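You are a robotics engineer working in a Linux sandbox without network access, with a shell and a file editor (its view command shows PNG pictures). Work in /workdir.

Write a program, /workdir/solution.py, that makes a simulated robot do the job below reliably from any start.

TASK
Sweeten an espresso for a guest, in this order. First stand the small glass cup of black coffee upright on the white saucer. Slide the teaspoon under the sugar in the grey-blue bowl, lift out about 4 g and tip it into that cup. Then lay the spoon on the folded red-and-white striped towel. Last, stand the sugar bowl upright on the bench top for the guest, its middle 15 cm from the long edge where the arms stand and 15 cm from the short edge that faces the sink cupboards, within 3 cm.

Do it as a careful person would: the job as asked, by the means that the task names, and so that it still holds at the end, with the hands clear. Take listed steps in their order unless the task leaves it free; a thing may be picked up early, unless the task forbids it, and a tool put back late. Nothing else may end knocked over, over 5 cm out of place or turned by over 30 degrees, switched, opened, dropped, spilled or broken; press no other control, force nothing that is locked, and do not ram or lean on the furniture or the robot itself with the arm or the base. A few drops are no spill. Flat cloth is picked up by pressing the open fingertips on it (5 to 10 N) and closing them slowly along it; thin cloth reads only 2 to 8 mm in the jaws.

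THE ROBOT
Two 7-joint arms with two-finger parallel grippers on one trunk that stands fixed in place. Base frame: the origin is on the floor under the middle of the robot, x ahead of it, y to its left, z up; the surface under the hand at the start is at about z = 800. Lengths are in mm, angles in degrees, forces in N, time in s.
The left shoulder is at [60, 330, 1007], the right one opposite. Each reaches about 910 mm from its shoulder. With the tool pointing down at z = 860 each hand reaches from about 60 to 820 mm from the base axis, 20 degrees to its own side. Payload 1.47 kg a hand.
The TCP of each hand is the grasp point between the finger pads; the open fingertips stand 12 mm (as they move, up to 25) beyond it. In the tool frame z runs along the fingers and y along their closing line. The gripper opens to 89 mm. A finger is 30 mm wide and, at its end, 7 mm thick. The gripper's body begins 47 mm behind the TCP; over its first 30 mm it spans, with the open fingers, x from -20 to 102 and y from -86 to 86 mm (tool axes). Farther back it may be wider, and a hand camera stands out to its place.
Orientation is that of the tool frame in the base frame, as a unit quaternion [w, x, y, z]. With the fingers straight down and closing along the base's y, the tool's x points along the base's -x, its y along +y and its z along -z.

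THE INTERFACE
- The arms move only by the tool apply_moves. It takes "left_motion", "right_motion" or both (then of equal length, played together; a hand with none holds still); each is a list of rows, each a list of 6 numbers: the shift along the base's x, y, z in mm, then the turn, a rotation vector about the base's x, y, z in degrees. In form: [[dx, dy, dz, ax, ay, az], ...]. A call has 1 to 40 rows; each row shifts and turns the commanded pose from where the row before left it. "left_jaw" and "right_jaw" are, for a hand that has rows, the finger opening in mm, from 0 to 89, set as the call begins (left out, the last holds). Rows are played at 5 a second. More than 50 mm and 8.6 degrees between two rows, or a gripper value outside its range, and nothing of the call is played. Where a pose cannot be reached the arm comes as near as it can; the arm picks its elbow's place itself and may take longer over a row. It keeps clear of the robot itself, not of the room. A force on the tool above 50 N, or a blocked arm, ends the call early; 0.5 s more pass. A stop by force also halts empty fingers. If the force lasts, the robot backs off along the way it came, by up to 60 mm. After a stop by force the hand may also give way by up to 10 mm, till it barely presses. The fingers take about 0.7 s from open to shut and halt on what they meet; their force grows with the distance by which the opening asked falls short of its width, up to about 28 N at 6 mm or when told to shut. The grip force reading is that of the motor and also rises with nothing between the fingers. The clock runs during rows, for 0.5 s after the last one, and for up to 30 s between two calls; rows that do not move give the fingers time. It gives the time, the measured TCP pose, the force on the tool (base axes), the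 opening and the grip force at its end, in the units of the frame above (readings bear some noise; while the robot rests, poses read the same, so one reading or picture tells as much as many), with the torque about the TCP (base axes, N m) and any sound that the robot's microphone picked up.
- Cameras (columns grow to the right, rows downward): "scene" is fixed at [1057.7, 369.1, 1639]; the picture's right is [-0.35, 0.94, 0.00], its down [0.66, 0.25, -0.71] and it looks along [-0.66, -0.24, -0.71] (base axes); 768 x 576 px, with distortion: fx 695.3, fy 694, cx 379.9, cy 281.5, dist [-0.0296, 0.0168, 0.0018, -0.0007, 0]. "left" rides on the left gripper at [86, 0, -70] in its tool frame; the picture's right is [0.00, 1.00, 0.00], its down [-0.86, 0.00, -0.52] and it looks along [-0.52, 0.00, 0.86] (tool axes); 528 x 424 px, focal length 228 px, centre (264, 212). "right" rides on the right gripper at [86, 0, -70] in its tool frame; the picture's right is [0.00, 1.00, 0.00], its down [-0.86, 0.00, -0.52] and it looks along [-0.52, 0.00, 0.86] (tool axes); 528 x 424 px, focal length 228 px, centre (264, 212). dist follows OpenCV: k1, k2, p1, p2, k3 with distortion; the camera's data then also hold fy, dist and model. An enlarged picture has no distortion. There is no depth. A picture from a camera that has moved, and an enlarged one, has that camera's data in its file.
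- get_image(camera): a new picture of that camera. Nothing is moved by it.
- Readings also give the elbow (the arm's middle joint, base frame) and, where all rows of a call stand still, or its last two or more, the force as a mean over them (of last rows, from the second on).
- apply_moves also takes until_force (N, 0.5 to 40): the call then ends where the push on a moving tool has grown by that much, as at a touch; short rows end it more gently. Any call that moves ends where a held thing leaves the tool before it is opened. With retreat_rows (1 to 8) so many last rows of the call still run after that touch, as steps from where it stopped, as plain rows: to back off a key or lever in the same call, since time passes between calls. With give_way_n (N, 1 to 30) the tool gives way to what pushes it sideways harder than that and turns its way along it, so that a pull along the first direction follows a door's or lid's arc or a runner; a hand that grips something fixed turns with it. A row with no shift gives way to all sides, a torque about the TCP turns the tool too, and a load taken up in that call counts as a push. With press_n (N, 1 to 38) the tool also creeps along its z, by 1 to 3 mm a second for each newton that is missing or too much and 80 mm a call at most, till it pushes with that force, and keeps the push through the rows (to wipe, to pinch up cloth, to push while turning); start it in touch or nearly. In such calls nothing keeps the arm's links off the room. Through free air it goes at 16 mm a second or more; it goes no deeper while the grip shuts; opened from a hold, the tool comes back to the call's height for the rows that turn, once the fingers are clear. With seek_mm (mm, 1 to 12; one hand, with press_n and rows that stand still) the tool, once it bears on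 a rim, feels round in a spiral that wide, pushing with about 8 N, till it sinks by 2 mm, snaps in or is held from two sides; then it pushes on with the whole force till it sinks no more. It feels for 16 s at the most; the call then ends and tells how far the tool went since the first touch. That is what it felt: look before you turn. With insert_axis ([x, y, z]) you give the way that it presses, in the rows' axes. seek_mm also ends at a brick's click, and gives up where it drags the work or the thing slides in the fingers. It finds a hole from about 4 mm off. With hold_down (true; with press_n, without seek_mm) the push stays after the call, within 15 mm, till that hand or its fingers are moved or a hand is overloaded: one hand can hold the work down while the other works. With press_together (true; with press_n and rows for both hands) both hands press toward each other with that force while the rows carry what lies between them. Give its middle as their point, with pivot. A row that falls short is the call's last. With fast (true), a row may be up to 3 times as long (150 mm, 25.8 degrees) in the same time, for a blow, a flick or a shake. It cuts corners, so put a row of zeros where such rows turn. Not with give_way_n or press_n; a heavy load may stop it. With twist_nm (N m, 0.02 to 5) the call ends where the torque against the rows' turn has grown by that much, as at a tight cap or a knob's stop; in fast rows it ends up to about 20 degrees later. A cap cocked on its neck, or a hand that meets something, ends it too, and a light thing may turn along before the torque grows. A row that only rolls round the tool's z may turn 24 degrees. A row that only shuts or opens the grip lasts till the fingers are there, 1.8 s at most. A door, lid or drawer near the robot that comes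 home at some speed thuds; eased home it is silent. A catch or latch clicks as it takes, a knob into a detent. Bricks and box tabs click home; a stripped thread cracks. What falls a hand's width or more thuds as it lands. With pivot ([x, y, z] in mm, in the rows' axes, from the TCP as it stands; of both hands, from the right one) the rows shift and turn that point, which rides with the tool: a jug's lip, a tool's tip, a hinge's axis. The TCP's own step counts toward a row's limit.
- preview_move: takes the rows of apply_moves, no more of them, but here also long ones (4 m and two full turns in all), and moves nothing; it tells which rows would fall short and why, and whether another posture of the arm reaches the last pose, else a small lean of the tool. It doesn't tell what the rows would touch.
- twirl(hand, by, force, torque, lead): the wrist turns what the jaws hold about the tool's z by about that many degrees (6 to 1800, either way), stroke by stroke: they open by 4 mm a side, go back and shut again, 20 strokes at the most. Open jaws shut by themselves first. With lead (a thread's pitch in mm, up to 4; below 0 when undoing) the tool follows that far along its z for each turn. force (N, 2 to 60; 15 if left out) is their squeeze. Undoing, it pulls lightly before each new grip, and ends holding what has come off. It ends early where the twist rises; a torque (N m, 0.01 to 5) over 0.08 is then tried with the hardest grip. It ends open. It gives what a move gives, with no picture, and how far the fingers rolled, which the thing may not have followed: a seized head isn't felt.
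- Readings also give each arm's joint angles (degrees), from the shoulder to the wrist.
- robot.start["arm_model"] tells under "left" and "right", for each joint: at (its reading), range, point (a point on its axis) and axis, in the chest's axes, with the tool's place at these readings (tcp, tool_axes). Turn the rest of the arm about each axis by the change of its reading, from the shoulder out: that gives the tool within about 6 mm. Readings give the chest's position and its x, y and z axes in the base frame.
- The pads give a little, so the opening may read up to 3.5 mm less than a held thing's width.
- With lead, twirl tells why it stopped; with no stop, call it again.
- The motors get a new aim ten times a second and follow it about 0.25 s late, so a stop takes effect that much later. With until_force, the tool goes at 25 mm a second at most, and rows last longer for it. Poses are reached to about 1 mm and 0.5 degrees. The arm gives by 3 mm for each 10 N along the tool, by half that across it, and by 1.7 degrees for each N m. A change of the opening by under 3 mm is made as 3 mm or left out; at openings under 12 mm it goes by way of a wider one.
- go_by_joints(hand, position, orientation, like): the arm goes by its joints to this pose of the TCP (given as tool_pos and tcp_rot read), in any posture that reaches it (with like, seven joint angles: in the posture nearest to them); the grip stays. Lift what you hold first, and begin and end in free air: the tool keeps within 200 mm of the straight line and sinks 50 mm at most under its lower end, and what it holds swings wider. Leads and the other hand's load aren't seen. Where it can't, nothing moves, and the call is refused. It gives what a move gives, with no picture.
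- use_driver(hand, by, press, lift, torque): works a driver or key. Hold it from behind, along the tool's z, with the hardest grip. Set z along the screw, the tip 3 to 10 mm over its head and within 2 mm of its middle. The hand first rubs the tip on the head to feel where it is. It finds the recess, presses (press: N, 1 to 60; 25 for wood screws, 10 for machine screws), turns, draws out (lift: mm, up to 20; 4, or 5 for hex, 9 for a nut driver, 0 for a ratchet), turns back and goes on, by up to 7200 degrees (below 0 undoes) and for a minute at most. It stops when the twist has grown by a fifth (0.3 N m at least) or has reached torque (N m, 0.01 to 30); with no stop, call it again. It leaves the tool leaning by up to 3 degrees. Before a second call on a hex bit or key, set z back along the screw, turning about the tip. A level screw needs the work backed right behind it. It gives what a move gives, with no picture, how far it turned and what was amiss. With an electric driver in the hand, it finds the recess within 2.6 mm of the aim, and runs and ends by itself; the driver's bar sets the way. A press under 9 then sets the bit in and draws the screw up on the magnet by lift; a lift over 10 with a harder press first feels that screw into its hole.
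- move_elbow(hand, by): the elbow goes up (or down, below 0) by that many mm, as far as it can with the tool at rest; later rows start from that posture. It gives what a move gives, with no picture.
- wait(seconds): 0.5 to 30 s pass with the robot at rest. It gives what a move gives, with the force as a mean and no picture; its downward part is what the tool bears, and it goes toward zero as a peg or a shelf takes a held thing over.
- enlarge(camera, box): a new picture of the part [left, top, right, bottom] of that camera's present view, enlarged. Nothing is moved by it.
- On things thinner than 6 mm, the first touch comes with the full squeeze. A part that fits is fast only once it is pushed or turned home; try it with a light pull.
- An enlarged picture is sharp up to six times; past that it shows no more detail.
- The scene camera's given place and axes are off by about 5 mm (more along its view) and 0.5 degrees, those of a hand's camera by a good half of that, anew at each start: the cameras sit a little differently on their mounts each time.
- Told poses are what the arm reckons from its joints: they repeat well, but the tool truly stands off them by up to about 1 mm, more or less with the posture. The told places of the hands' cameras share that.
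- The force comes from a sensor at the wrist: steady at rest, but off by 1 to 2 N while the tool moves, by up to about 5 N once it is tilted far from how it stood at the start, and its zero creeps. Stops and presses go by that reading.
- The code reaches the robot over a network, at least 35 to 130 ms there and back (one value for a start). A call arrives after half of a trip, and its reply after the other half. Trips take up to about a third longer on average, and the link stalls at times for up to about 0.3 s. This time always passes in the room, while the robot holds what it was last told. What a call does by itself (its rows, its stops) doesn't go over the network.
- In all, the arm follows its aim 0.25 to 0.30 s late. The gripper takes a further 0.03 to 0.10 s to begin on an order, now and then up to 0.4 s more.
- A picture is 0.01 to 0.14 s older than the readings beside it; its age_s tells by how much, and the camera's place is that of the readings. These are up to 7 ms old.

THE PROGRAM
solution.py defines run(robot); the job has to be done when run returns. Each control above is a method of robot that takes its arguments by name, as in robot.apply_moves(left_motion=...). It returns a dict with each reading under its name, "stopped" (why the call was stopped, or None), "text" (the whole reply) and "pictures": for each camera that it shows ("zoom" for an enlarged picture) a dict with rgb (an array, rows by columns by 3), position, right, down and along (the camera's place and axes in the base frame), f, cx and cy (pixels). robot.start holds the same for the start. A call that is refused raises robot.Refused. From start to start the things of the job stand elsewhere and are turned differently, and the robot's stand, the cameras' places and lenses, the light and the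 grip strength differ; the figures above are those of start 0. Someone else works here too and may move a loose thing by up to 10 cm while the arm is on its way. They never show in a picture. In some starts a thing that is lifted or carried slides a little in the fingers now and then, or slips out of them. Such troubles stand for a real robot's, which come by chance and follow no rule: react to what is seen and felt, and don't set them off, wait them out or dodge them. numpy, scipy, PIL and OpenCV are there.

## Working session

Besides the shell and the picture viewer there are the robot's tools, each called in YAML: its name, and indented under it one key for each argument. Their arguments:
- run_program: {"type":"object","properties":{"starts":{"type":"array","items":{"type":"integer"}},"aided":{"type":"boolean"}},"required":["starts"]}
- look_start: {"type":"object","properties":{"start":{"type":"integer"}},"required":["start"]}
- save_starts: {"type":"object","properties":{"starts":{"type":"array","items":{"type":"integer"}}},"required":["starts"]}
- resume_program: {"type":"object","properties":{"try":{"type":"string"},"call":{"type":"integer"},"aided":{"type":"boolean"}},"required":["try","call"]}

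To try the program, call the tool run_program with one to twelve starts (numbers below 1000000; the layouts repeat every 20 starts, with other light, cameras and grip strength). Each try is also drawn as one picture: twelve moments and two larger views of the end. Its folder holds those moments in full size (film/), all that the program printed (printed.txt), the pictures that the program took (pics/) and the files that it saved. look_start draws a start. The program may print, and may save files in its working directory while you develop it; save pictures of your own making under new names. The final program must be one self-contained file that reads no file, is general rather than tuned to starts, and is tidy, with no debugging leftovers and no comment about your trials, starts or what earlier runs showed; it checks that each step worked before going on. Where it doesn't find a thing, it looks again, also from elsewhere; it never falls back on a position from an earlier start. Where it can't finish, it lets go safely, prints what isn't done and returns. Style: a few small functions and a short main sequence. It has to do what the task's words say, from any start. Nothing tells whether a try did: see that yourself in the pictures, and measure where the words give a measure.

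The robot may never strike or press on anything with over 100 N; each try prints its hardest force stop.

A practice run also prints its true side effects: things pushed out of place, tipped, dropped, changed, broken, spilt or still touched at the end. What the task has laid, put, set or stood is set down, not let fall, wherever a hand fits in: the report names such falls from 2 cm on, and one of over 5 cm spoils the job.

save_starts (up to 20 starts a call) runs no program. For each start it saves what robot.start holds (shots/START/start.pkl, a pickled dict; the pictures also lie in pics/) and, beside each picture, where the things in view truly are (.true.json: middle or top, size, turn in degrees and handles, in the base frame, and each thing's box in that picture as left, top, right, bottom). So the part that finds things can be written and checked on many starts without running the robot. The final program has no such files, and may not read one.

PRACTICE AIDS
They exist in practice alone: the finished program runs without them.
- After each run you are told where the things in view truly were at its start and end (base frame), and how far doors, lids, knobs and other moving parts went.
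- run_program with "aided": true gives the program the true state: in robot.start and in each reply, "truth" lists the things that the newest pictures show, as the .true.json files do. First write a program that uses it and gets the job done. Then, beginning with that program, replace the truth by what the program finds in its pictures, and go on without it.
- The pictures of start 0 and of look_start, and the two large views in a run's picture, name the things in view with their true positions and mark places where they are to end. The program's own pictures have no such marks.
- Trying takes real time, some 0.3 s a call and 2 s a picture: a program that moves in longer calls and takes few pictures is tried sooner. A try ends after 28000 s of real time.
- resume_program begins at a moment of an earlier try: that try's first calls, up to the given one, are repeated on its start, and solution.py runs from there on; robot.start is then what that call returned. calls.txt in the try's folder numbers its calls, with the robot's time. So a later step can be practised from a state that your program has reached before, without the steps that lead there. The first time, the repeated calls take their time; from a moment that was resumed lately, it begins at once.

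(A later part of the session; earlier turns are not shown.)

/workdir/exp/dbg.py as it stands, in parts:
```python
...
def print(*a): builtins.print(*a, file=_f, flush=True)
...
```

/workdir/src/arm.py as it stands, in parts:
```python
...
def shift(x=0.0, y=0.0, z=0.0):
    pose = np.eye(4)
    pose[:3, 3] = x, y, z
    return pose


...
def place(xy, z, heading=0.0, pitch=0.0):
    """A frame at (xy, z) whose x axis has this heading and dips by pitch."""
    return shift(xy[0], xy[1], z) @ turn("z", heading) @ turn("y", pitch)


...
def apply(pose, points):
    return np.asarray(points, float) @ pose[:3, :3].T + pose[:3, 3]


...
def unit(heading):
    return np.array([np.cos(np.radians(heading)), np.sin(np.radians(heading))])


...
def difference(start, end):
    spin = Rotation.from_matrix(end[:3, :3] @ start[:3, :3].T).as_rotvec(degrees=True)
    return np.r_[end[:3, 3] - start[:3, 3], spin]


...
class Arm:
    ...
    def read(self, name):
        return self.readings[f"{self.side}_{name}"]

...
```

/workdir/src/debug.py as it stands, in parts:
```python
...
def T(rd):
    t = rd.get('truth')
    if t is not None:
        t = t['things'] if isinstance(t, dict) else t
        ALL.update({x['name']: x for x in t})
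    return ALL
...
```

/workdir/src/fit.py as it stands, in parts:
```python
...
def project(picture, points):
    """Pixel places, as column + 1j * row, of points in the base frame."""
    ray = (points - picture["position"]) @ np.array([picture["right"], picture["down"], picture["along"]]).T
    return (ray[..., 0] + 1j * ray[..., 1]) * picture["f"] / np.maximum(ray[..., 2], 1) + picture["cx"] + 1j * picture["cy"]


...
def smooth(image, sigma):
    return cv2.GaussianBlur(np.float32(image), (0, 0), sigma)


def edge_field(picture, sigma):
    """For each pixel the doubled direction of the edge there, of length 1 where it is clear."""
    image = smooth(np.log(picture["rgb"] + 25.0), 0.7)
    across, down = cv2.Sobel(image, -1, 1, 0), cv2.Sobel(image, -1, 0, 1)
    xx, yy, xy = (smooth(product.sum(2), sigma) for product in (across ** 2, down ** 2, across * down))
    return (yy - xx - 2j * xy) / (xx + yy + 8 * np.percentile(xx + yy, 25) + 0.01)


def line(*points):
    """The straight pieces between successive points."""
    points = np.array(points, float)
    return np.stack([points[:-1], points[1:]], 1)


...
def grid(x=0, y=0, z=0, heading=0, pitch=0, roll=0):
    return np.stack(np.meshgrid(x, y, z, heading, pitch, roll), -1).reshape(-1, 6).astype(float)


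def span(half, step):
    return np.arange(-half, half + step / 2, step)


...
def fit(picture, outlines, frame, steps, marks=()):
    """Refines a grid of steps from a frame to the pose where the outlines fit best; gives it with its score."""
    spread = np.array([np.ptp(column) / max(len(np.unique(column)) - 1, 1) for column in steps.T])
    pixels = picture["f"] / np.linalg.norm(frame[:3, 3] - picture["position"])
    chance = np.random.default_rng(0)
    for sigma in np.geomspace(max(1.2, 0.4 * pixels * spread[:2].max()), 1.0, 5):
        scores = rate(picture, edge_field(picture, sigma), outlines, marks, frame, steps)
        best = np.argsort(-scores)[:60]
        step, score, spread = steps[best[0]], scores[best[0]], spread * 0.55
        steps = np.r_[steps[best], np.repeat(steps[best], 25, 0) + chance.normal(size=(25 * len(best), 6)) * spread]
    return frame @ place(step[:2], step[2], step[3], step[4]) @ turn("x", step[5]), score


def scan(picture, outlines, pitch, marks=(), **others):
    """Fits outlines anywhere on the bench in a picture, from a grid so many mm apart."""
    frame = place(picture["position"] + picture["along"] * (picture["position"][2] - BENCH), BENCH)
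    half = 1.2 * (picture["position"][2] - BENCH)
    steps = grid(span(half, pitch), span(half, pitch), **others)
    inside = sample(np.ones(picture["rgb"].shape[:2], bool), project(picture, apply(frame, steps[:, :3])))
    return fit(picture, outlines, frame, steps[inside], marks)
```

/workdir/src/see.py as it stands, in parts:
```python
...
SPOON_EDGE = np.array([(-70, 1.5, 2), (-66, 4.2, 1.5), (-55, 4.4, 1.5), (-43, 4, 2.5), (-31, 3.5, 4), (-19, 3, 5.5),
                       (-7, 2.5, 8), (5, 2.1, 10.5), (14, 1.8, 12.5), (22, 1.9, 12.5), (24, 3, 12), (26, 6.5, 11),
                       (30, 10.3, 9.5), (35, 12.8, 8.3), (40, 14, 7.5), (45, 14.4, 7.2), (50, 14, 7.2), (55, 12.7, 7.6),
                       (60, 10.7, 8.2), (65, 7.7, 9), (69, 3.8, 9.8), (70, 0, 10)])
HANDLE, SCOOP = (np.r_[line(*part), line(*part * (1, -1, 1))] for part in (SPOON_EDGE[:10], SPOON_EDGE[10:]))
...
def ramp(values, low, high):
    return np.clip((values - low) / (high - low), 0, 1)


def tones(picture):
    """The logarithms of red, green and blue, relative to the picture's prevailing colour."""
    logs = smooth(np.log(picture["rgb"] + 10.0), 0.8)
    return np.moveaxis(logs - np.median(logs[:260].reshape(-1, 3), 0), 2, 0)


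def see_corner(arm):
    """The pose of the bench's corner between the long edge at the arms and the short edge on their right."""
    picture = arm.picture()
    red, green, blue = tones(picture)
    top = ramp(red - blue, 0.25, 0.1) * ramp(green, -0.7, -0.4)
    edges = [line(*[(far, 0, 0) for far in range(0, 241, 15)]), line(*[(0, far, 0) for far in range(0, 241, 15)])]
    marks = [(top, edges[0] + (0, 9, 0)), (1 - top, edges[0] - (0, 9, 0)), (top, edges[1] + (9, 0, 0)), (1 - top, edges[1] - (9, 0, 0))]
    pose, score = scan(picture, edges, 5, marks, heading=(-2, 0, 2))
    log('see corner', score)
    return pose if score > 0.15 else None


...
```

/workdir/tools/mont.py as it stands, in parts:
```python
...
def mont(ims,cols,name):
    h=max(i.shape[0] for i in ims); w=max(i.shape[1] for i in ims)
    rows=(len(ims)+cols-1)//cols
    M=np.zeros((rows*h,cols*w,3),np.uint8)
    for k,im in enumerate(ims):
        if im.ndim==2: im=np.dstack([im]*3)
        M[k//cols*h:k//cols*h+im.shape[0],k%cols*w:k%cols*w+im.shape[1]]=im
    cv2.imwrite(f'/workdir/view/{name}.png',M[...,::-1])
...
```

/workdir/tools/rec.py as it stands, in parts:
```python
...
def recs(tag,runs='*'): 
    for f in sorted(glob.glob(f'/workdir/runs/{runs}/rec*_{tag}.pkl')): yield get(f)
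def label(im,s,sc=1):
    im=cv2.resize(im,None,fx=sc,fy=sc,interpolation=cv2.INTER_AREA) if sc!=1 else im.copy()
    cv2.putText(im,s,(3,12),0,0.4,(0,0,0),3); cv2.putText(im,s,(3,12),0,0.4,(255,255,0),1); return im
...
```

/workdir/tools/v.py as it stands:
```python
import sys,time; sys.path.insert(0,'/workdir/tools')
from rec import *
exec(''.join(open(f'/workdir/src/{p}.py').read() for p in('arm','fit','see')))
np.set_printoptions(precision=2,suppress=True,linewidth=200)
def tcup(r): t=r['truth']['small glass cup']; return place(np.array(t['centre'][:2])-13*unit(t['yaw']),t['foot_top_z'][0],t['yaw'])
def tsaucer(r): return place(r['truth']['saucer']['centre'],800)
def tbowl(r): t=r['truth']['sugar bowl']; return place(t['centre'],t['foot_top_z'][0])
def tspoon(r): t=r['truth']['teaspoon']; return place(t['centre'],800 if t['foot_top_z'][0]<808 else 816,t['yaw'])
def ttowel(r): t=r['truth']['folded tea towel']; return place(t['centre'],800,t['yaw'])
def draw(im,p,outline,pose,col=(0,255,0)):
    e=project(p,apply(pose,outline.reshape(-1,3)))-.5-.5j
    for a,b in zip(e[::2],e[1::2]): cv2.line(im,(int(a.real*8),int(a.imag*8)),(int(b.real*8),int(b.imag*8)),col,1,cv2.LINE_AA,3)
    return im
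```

```bash
cd /workdir && cat > exp/t3.py <<'E'
exec(open('/workdir/exp/t2.py').read().split("if __name__")[0])
ims=[]
for r in recs('corner'):
    if r['name'][9:12] not in('105','122','125','101'): continue
    p=r['picture']; red, green, blue = tones(p); top = ramp(red - blue, 0.25, 0.1) * ramp(green, -0.7, -0.4); ims.append(label(np.uint8(np.dstack([top]*3)*255),r['name'],.7))
for r in list(recs('spoon'))[::6]:
    p=r['picture']; pose,s=scan(p,[HANDLE[::2],SCOOP[::2]],5,heading=range(0,360,10))
    ims.append(label(draw(p['rgb'].copy(),p,np.r_[HANDLE,SCOOP],pose),r['name']+' %.2f'%s,.7))
mont(ims,4,'rec')
E
python exp/t3.py
```

```text
(no output)
```

View /workdir/view/rec.png

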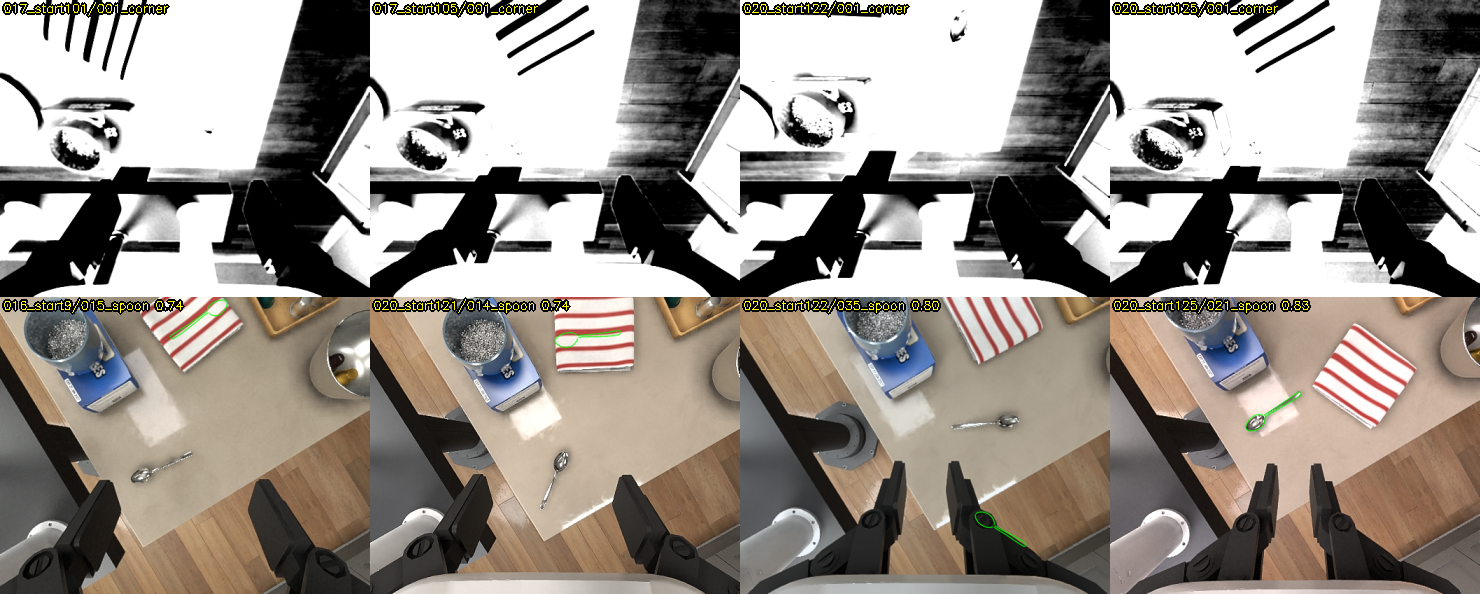

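```bash
cd /workdir && python - <<'E'
s=open('src/fit.py').read()
s=s.replace('''    return (yy - xx - 2j * xy) / (xx + yy + 8 * np.percentile(xx + yy, 25) + 0.01)
''','''    power = xx + yy
    crest = cv2.dilate(power, np.ones((int(2 * sigma) * 2 + 1,) * 2))
    return (yy - xx - 2j * xy) / (np.sqrt(power * crest) + 6 * np.percentile(power, 25) + 0.01)
''')
s=s.replace("for column in steps.T])\n","for column in steps.T])\n    spread[2] = 0\n")
open('src/fit.py','w').write(s)
s=open('src/see.py').read()
s=s.replace('''    top = ramp(red - blue, 0.25, 0.1) * ramp(green, -0.7, -0.4)
''','''    step = smooth(red - 2 * blue, 2) - smooth(red - 2 * blue, 10)
    top, floor = ramp(red - blue, 0.25, 0.1) * ramp(green, -0.7, -0.4) * ramp(step, 0.02, -0.02), ramp(step, 0, 0.04)
''').replace("(1 - top, edges","(floor, edges")
s+='''

def spoon_marks(picture):
    red, green, blue = tones(picture)
    busy = smooth(np.abs(green - smooth(green, 2)), 1.5)
    metal = ramp(busy, 0.01, 0.06) * ramp(np.abs(red - green), 0.3, 0.15)
    return [(metal, SPOON_EDGE[2:10] * (1, 0, 1)), (metal, SPOON_EDGE[12:20] * (1, 0, 1)),
            (ramp(green, -0.9, -0.5), np.r_[SPOON_EDGE[::3] + (0, 9, 0), SPOON_EDGE[::3] * (1, -1, 1) - (0, 9, 0)])]
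'''
open('src/see.py','w').write(s)
s=open('exp/t4.py').read()
s=s.replace("scan(p,[HANDLE[::2],SCOOP[::2]],5,heading","scan(p,[HANDLE[::2],SCOOP[::2]],5,spoon_marks(p),heading")
open('exp/t4.py','w').write(s)
E
python exp/t4.py
```

```text
corner 13 err [3.75 6.37 8.37] score [0.43 0.73 0.85] 0
    016_start9/001_corner [8.37 0.88]
    017_start103/001_corner [6.4  0.85]
    017_start100/001_corner [6.25 0.72]
    020_start134/001_corner [3.38 0.43]
    017_start100/001_corner [6.25 0.72]
    020_start125/001_corner [4.16 0.77]
14.120428800582886
cup 13 err [2.41 4.99 5.8 ] score [0.19 0.31 0.41] 0
    016_start9/004_cup [5.8  0.19]
    017_start104/004_cup [5.31 0.7 ]
    020_start131/004_cup [3.72 0.43]
    016_start9/004_cup [5.8  0.19]
    020_start122/004_cup [1.68 0.31]
    017_start105/004_cup [2.01 0.33]
24.276872634887695
bowl 13 err [3.27 4.66 4.76] score [0.5  0.55 0.57] [[0. 0. 0.]]
    020_start122/026_bowl [4.76 0.59 0.  ]
    017_start100/029_bowl [4.69 0.61 0.  ]
    017_start100/013_bowl [4.54 0.61 0.  ]
    016_start9/013_bowl [2.97 0.5  0.  ]
    020_start122/012_bowl [3.6  0.55 0.  ]
    017_start104/013_bowl [1.84 0.56 0.  ]
36.08367347717285
bowlZ 24 err [3.52 5.56 8.27] score [0.35 0.4  0.52] 0
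    016_start9/034_bowlZ [8.27 0.37]
    017_start103/014_bowlZ [6.24 0.41]
    020_start134/034_bowlZ [6.09 0.35]
    020_start134/034_bowlZ [6.09 0.35]
    016_start9/034_bowlZ [8.27 0.37]
    020_start125/046_bowlZ [4.31 0.4 ]
38.97609853744507
towel 14 err [ 3.85 29.91 83.52] score [0.1  0.14 0.24] 0
    020_start134/027_towel [83.52  0.1 ]
    020_start134/025_towel [39.29  0.15]
    020_start125/032_towel [8.01 0.17]
    020_start134/027_towel [83.52  0.1 ]
    020_start125/034_towel [6.5  0.14]
    020_start134/025_towel [39.29  0.15]
62.92173647880554
spoon 12 err [203.64 296.51 314.56] score [0.57 0.57 0.61] [[ 79.22 145.65 166.8 ]]
    020_start134/014_spoon [314.56   0.59  89.27]
    017_start100/024_spoon [297.73   0.61 104.7 ]
    016_start9/015_spoon [ 285.52    0.61 -166.8 ]
    020_start121/014_spoon [259.39   0.57 -68.22]
    020_start124/014_spoon [ 0.68  0.57 -0.31]
    017_start103/015_spoon [214.3    0.57 -92.85]
138.54106330871582
spoonZ 34 err [ 2.68  5.33 12.51] score [0.43 0.54 0.6 ] [[0.74 2.55 5.86]]
    017_start103/018_spoonZ [12.51  0.43 -0.91]
    016_start9/019_spoonZ [7.49 0.49 1.32]
    020_start122/016_spoonZ [7.02 0.54 1.45]
    017_start103/018_spoonZ [12.51  0.43 -0.91]
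    016_start9/019_spoonZ [7.49 0.49 1.32]
    020_start122/016_spoonZ [7.02 0.54 1.45]
143.00627827644348
```

```bash
cd /workdir && cat > exp/t3.py <<'E'
exec(open('/workdir/exp/t2.py').read().split("if __name__")[0])
ims=[]
G=lambda a:np.uint8(np.dstack([a]*3)*255)
def R(n): a,b=n.split('/'); return get(f'/workdir/runs/{a}/rec{b}.pkl')
for n in('020_start134/025_towel','020_start125/034_towel'):
    r=R(n);p=r['picture']; red, green, blue = tones(p); ims+=[label(p['rgb'],n,.7),label(G(ramp(red - green - 1.5 * np.abs(green - blue), 0.15, 0.45)),n,.7)]
for n in('020_start134/014_spoon','016_start9/015_spoon'):
    r=R(n);p=r['picture']; M=spoon_marks(p); pose,s=scan(p,[HANDLE[::2],SCOOP[::2]],5,M,heading=range(0,360,10))
    ims+=[label(draw(p['rgb'].copy(),p,np.r_[HANDLE,SCOOP],pose),r['name']+' %.2f'%s,.7),label(G(M[0][0]),'',.7)]
for n in('017_start103/018_spoonZ','016_start9/019_spoonZ','020_start122/016_spoonZ','016_start9/034_bowlZ'):
    r=R(n);p=r['picture']
    if 'spoon' in n: T=tspoon(r);O=[HANDLE,SCOOP]; pose,s=fit(p,O,T@place((5,-4),0,6),grid(span(15,2.5),span(15,2.5),heading=span(15,3)))
    else: T=tbowl(r);O=BOWL; pose,s=fit(p,BOWL,T@shift(7,-9),grid(span(24,1.5),span(24,1.5)))
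    print(n,s,fit(p,O,T,grid(span(2,1),span(2,1),heading=span(2,1)))[1],difference(T,pose))
    ims+=[label(draw(draw(p['rgb'].copy(),p,np.concatenate(O),pose),p,np.concatenate(O),T,(255,0,0)),r['name']+' %.2f'%s,.7)]
mont(ims,4,'rec')
E
python exp/t3.py
```

```text
017_start103/018_spoonZ 0.42892654682362213 0.3759473625401346 [ 2.68 12.22  0.    0.    0.   -0.91]
016_start9/019_spoonZ 0.49132535765838065 0.4905042547676571 [ 7.46 -0.67  0.    0.    0.    1.32]
020_start122/016_spoonZ 0.5352716656619205 0.5346097925020227 [7.02 0.16 0.   0.   0.   1.45]
016_start9/034_bowlZ 0.36943572207796244 0.2962751945796437 [-6.98 -4.44  0.    0.    0.    0.  ]
```

View /workdir/view/rec.png

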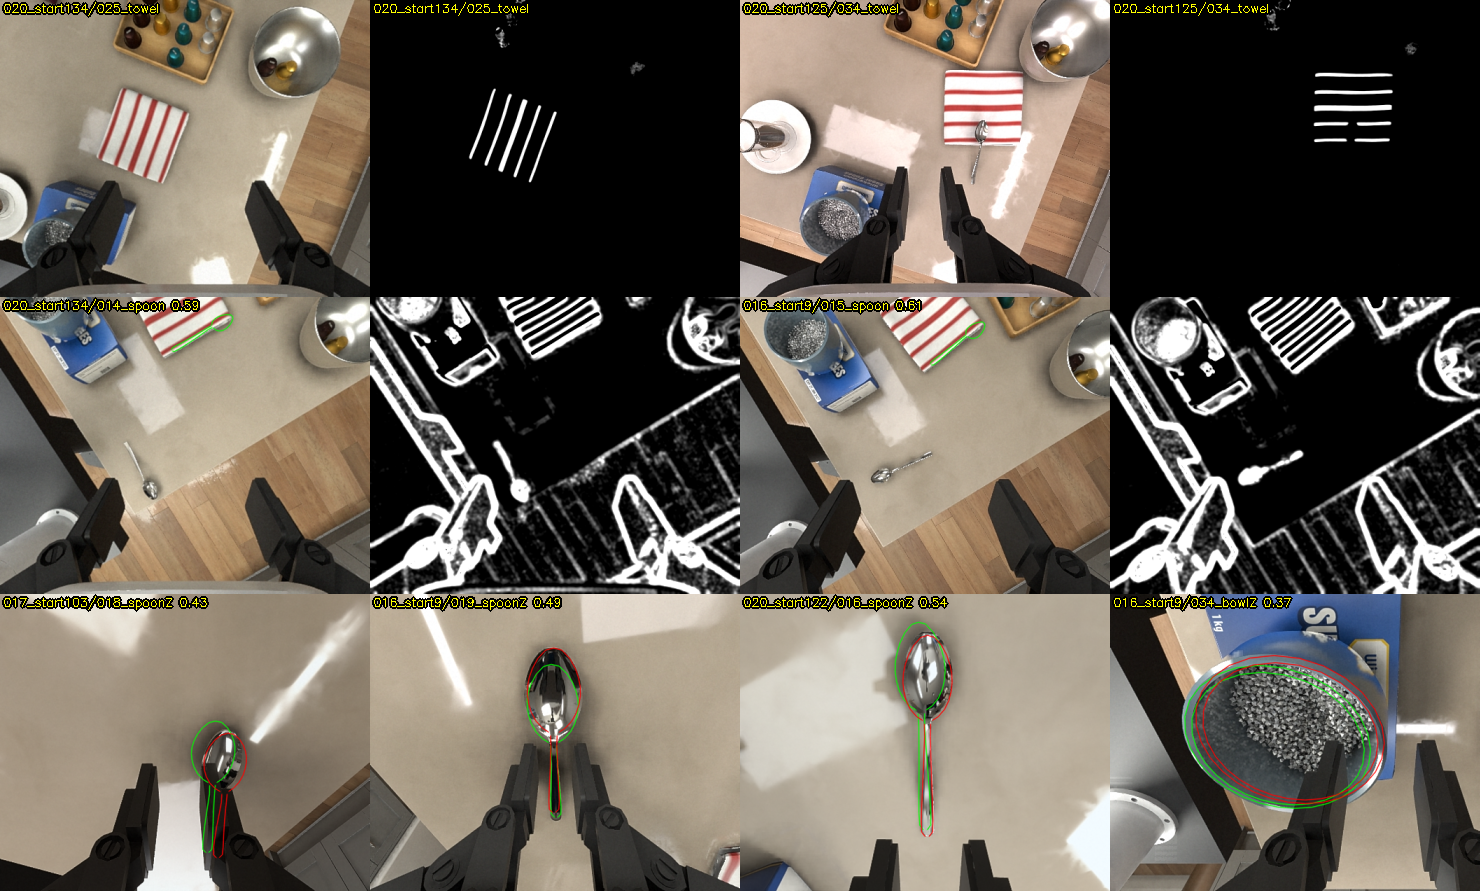

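```bash
cd /workdir && cat > exp/t3.py <<'E'
exec(open('/workdir/exp/t2.py').read().split("if __name__")[0])
def R(n): a,b=n.split('/'); return get(f'/workdir/runs/{a}/rec{b}.pkl')
ims=[]
for n in('016_start9/014_bowlZ','016_start9/021_bowlZ','016_start9/033_bowlZ','016_start9/034_bowlZ','016_start9/035_bowlZ','020_start134/020_bowlZ','020_start134/032_bowlZ','020_start134/033_bowlZ','020_start134/034_bowlZ','020_start134/035_bowlZ'):
    r=R(n);p=r['picture'];T=tbowl(r)
    U,V=np.meshgrid(np.arange(-60,60,.4),np.arange(60,-60,-.4)); uv=project(p,apply(T,np.stack([U,V,U*0+58],-1)))
    im=cv2.remap(p['rgb'],np.float32(uv.real-.5),np.float32(uv.imag-.5),1)
    for a in range(0,360,15):
        for ra in(43,47): cv2.circle(im,tuple(int(v) for v in 150+unit(a)*ra/.4),1,(255,0,0),-1)
    ims.append(label(im,n[4:]))
mont(ims,5,'rec')
E
python exp/t3.py
```

```text
(no output)
```

View /workdir/view/rec.png

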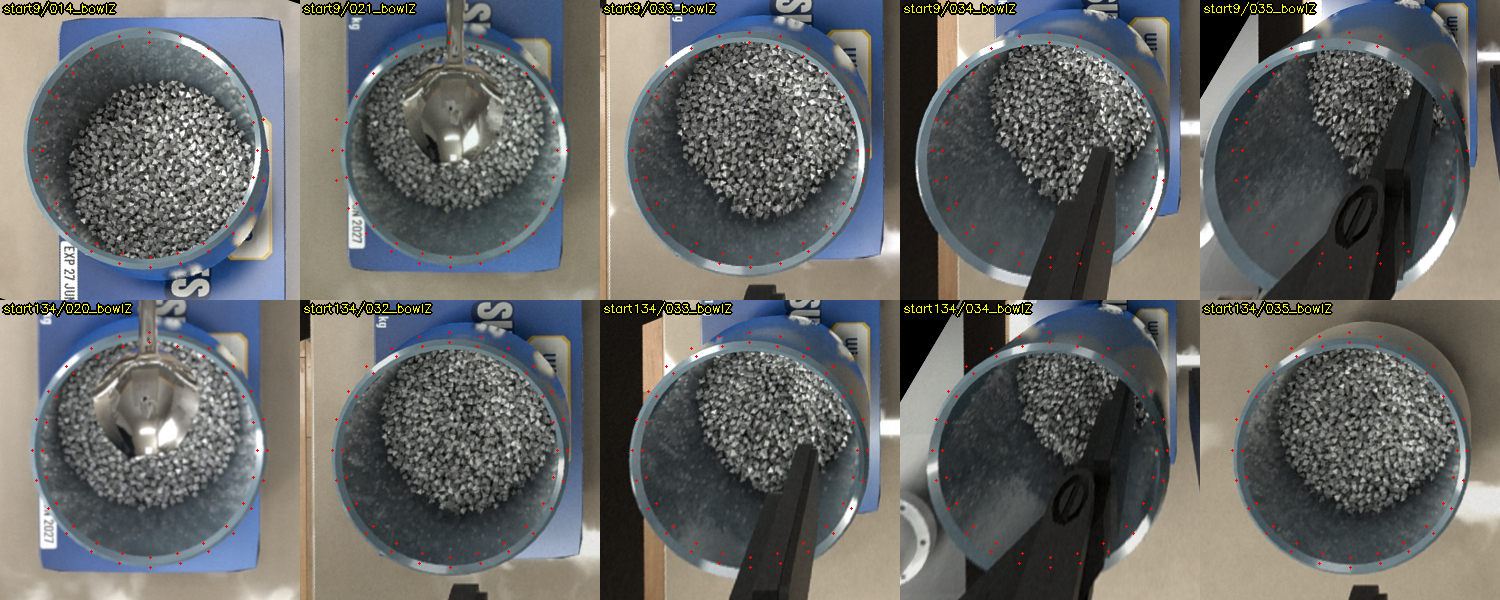

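```bash
cd /workdir && cat > exp/t5.py <<'E'
exec(open('/workdir/exp/t2.py').read().split("if __name__")[0])
ims=[]
for run,tag in(('016_start9','saucer'),('020_start134','saucer'),('016_start9','bowl'),('020_start124','bowl')):
    r=next(recs(tag,run)); p=dict(r['picture']); k=4
    p['rgb']=cv2.resize(np.uint8((p['rgb'][230:380,70:458]/255.)**.6*255),None,fx=2*2,fy=4,interpolation=cv2.INTER_CUBIC); p['f']*=k; p['cx']=(p['cx']-70)*k; p['cy']=(p['cy']-230)*k
    im=p['rgb'].copy()
    for s in(1,-1):
        O=np.r_[line((-15,44.5,-25),(-15,44.5,12),(15,44.5,12),(15,44.5,-25)),line((15,44.5,12),(15,51.5,12),(15,51.5,-25))]*(1,s,1); draw(im,p,O,r['pose'])
    ims.append(label(np.c_['1',im[:,:600],im[:,-600:]],r['name']+' w%.1f'%r['width'],.65))
mont(ims,2,'rec')
E
python exp/t5.py
```

```text
(no output)
```

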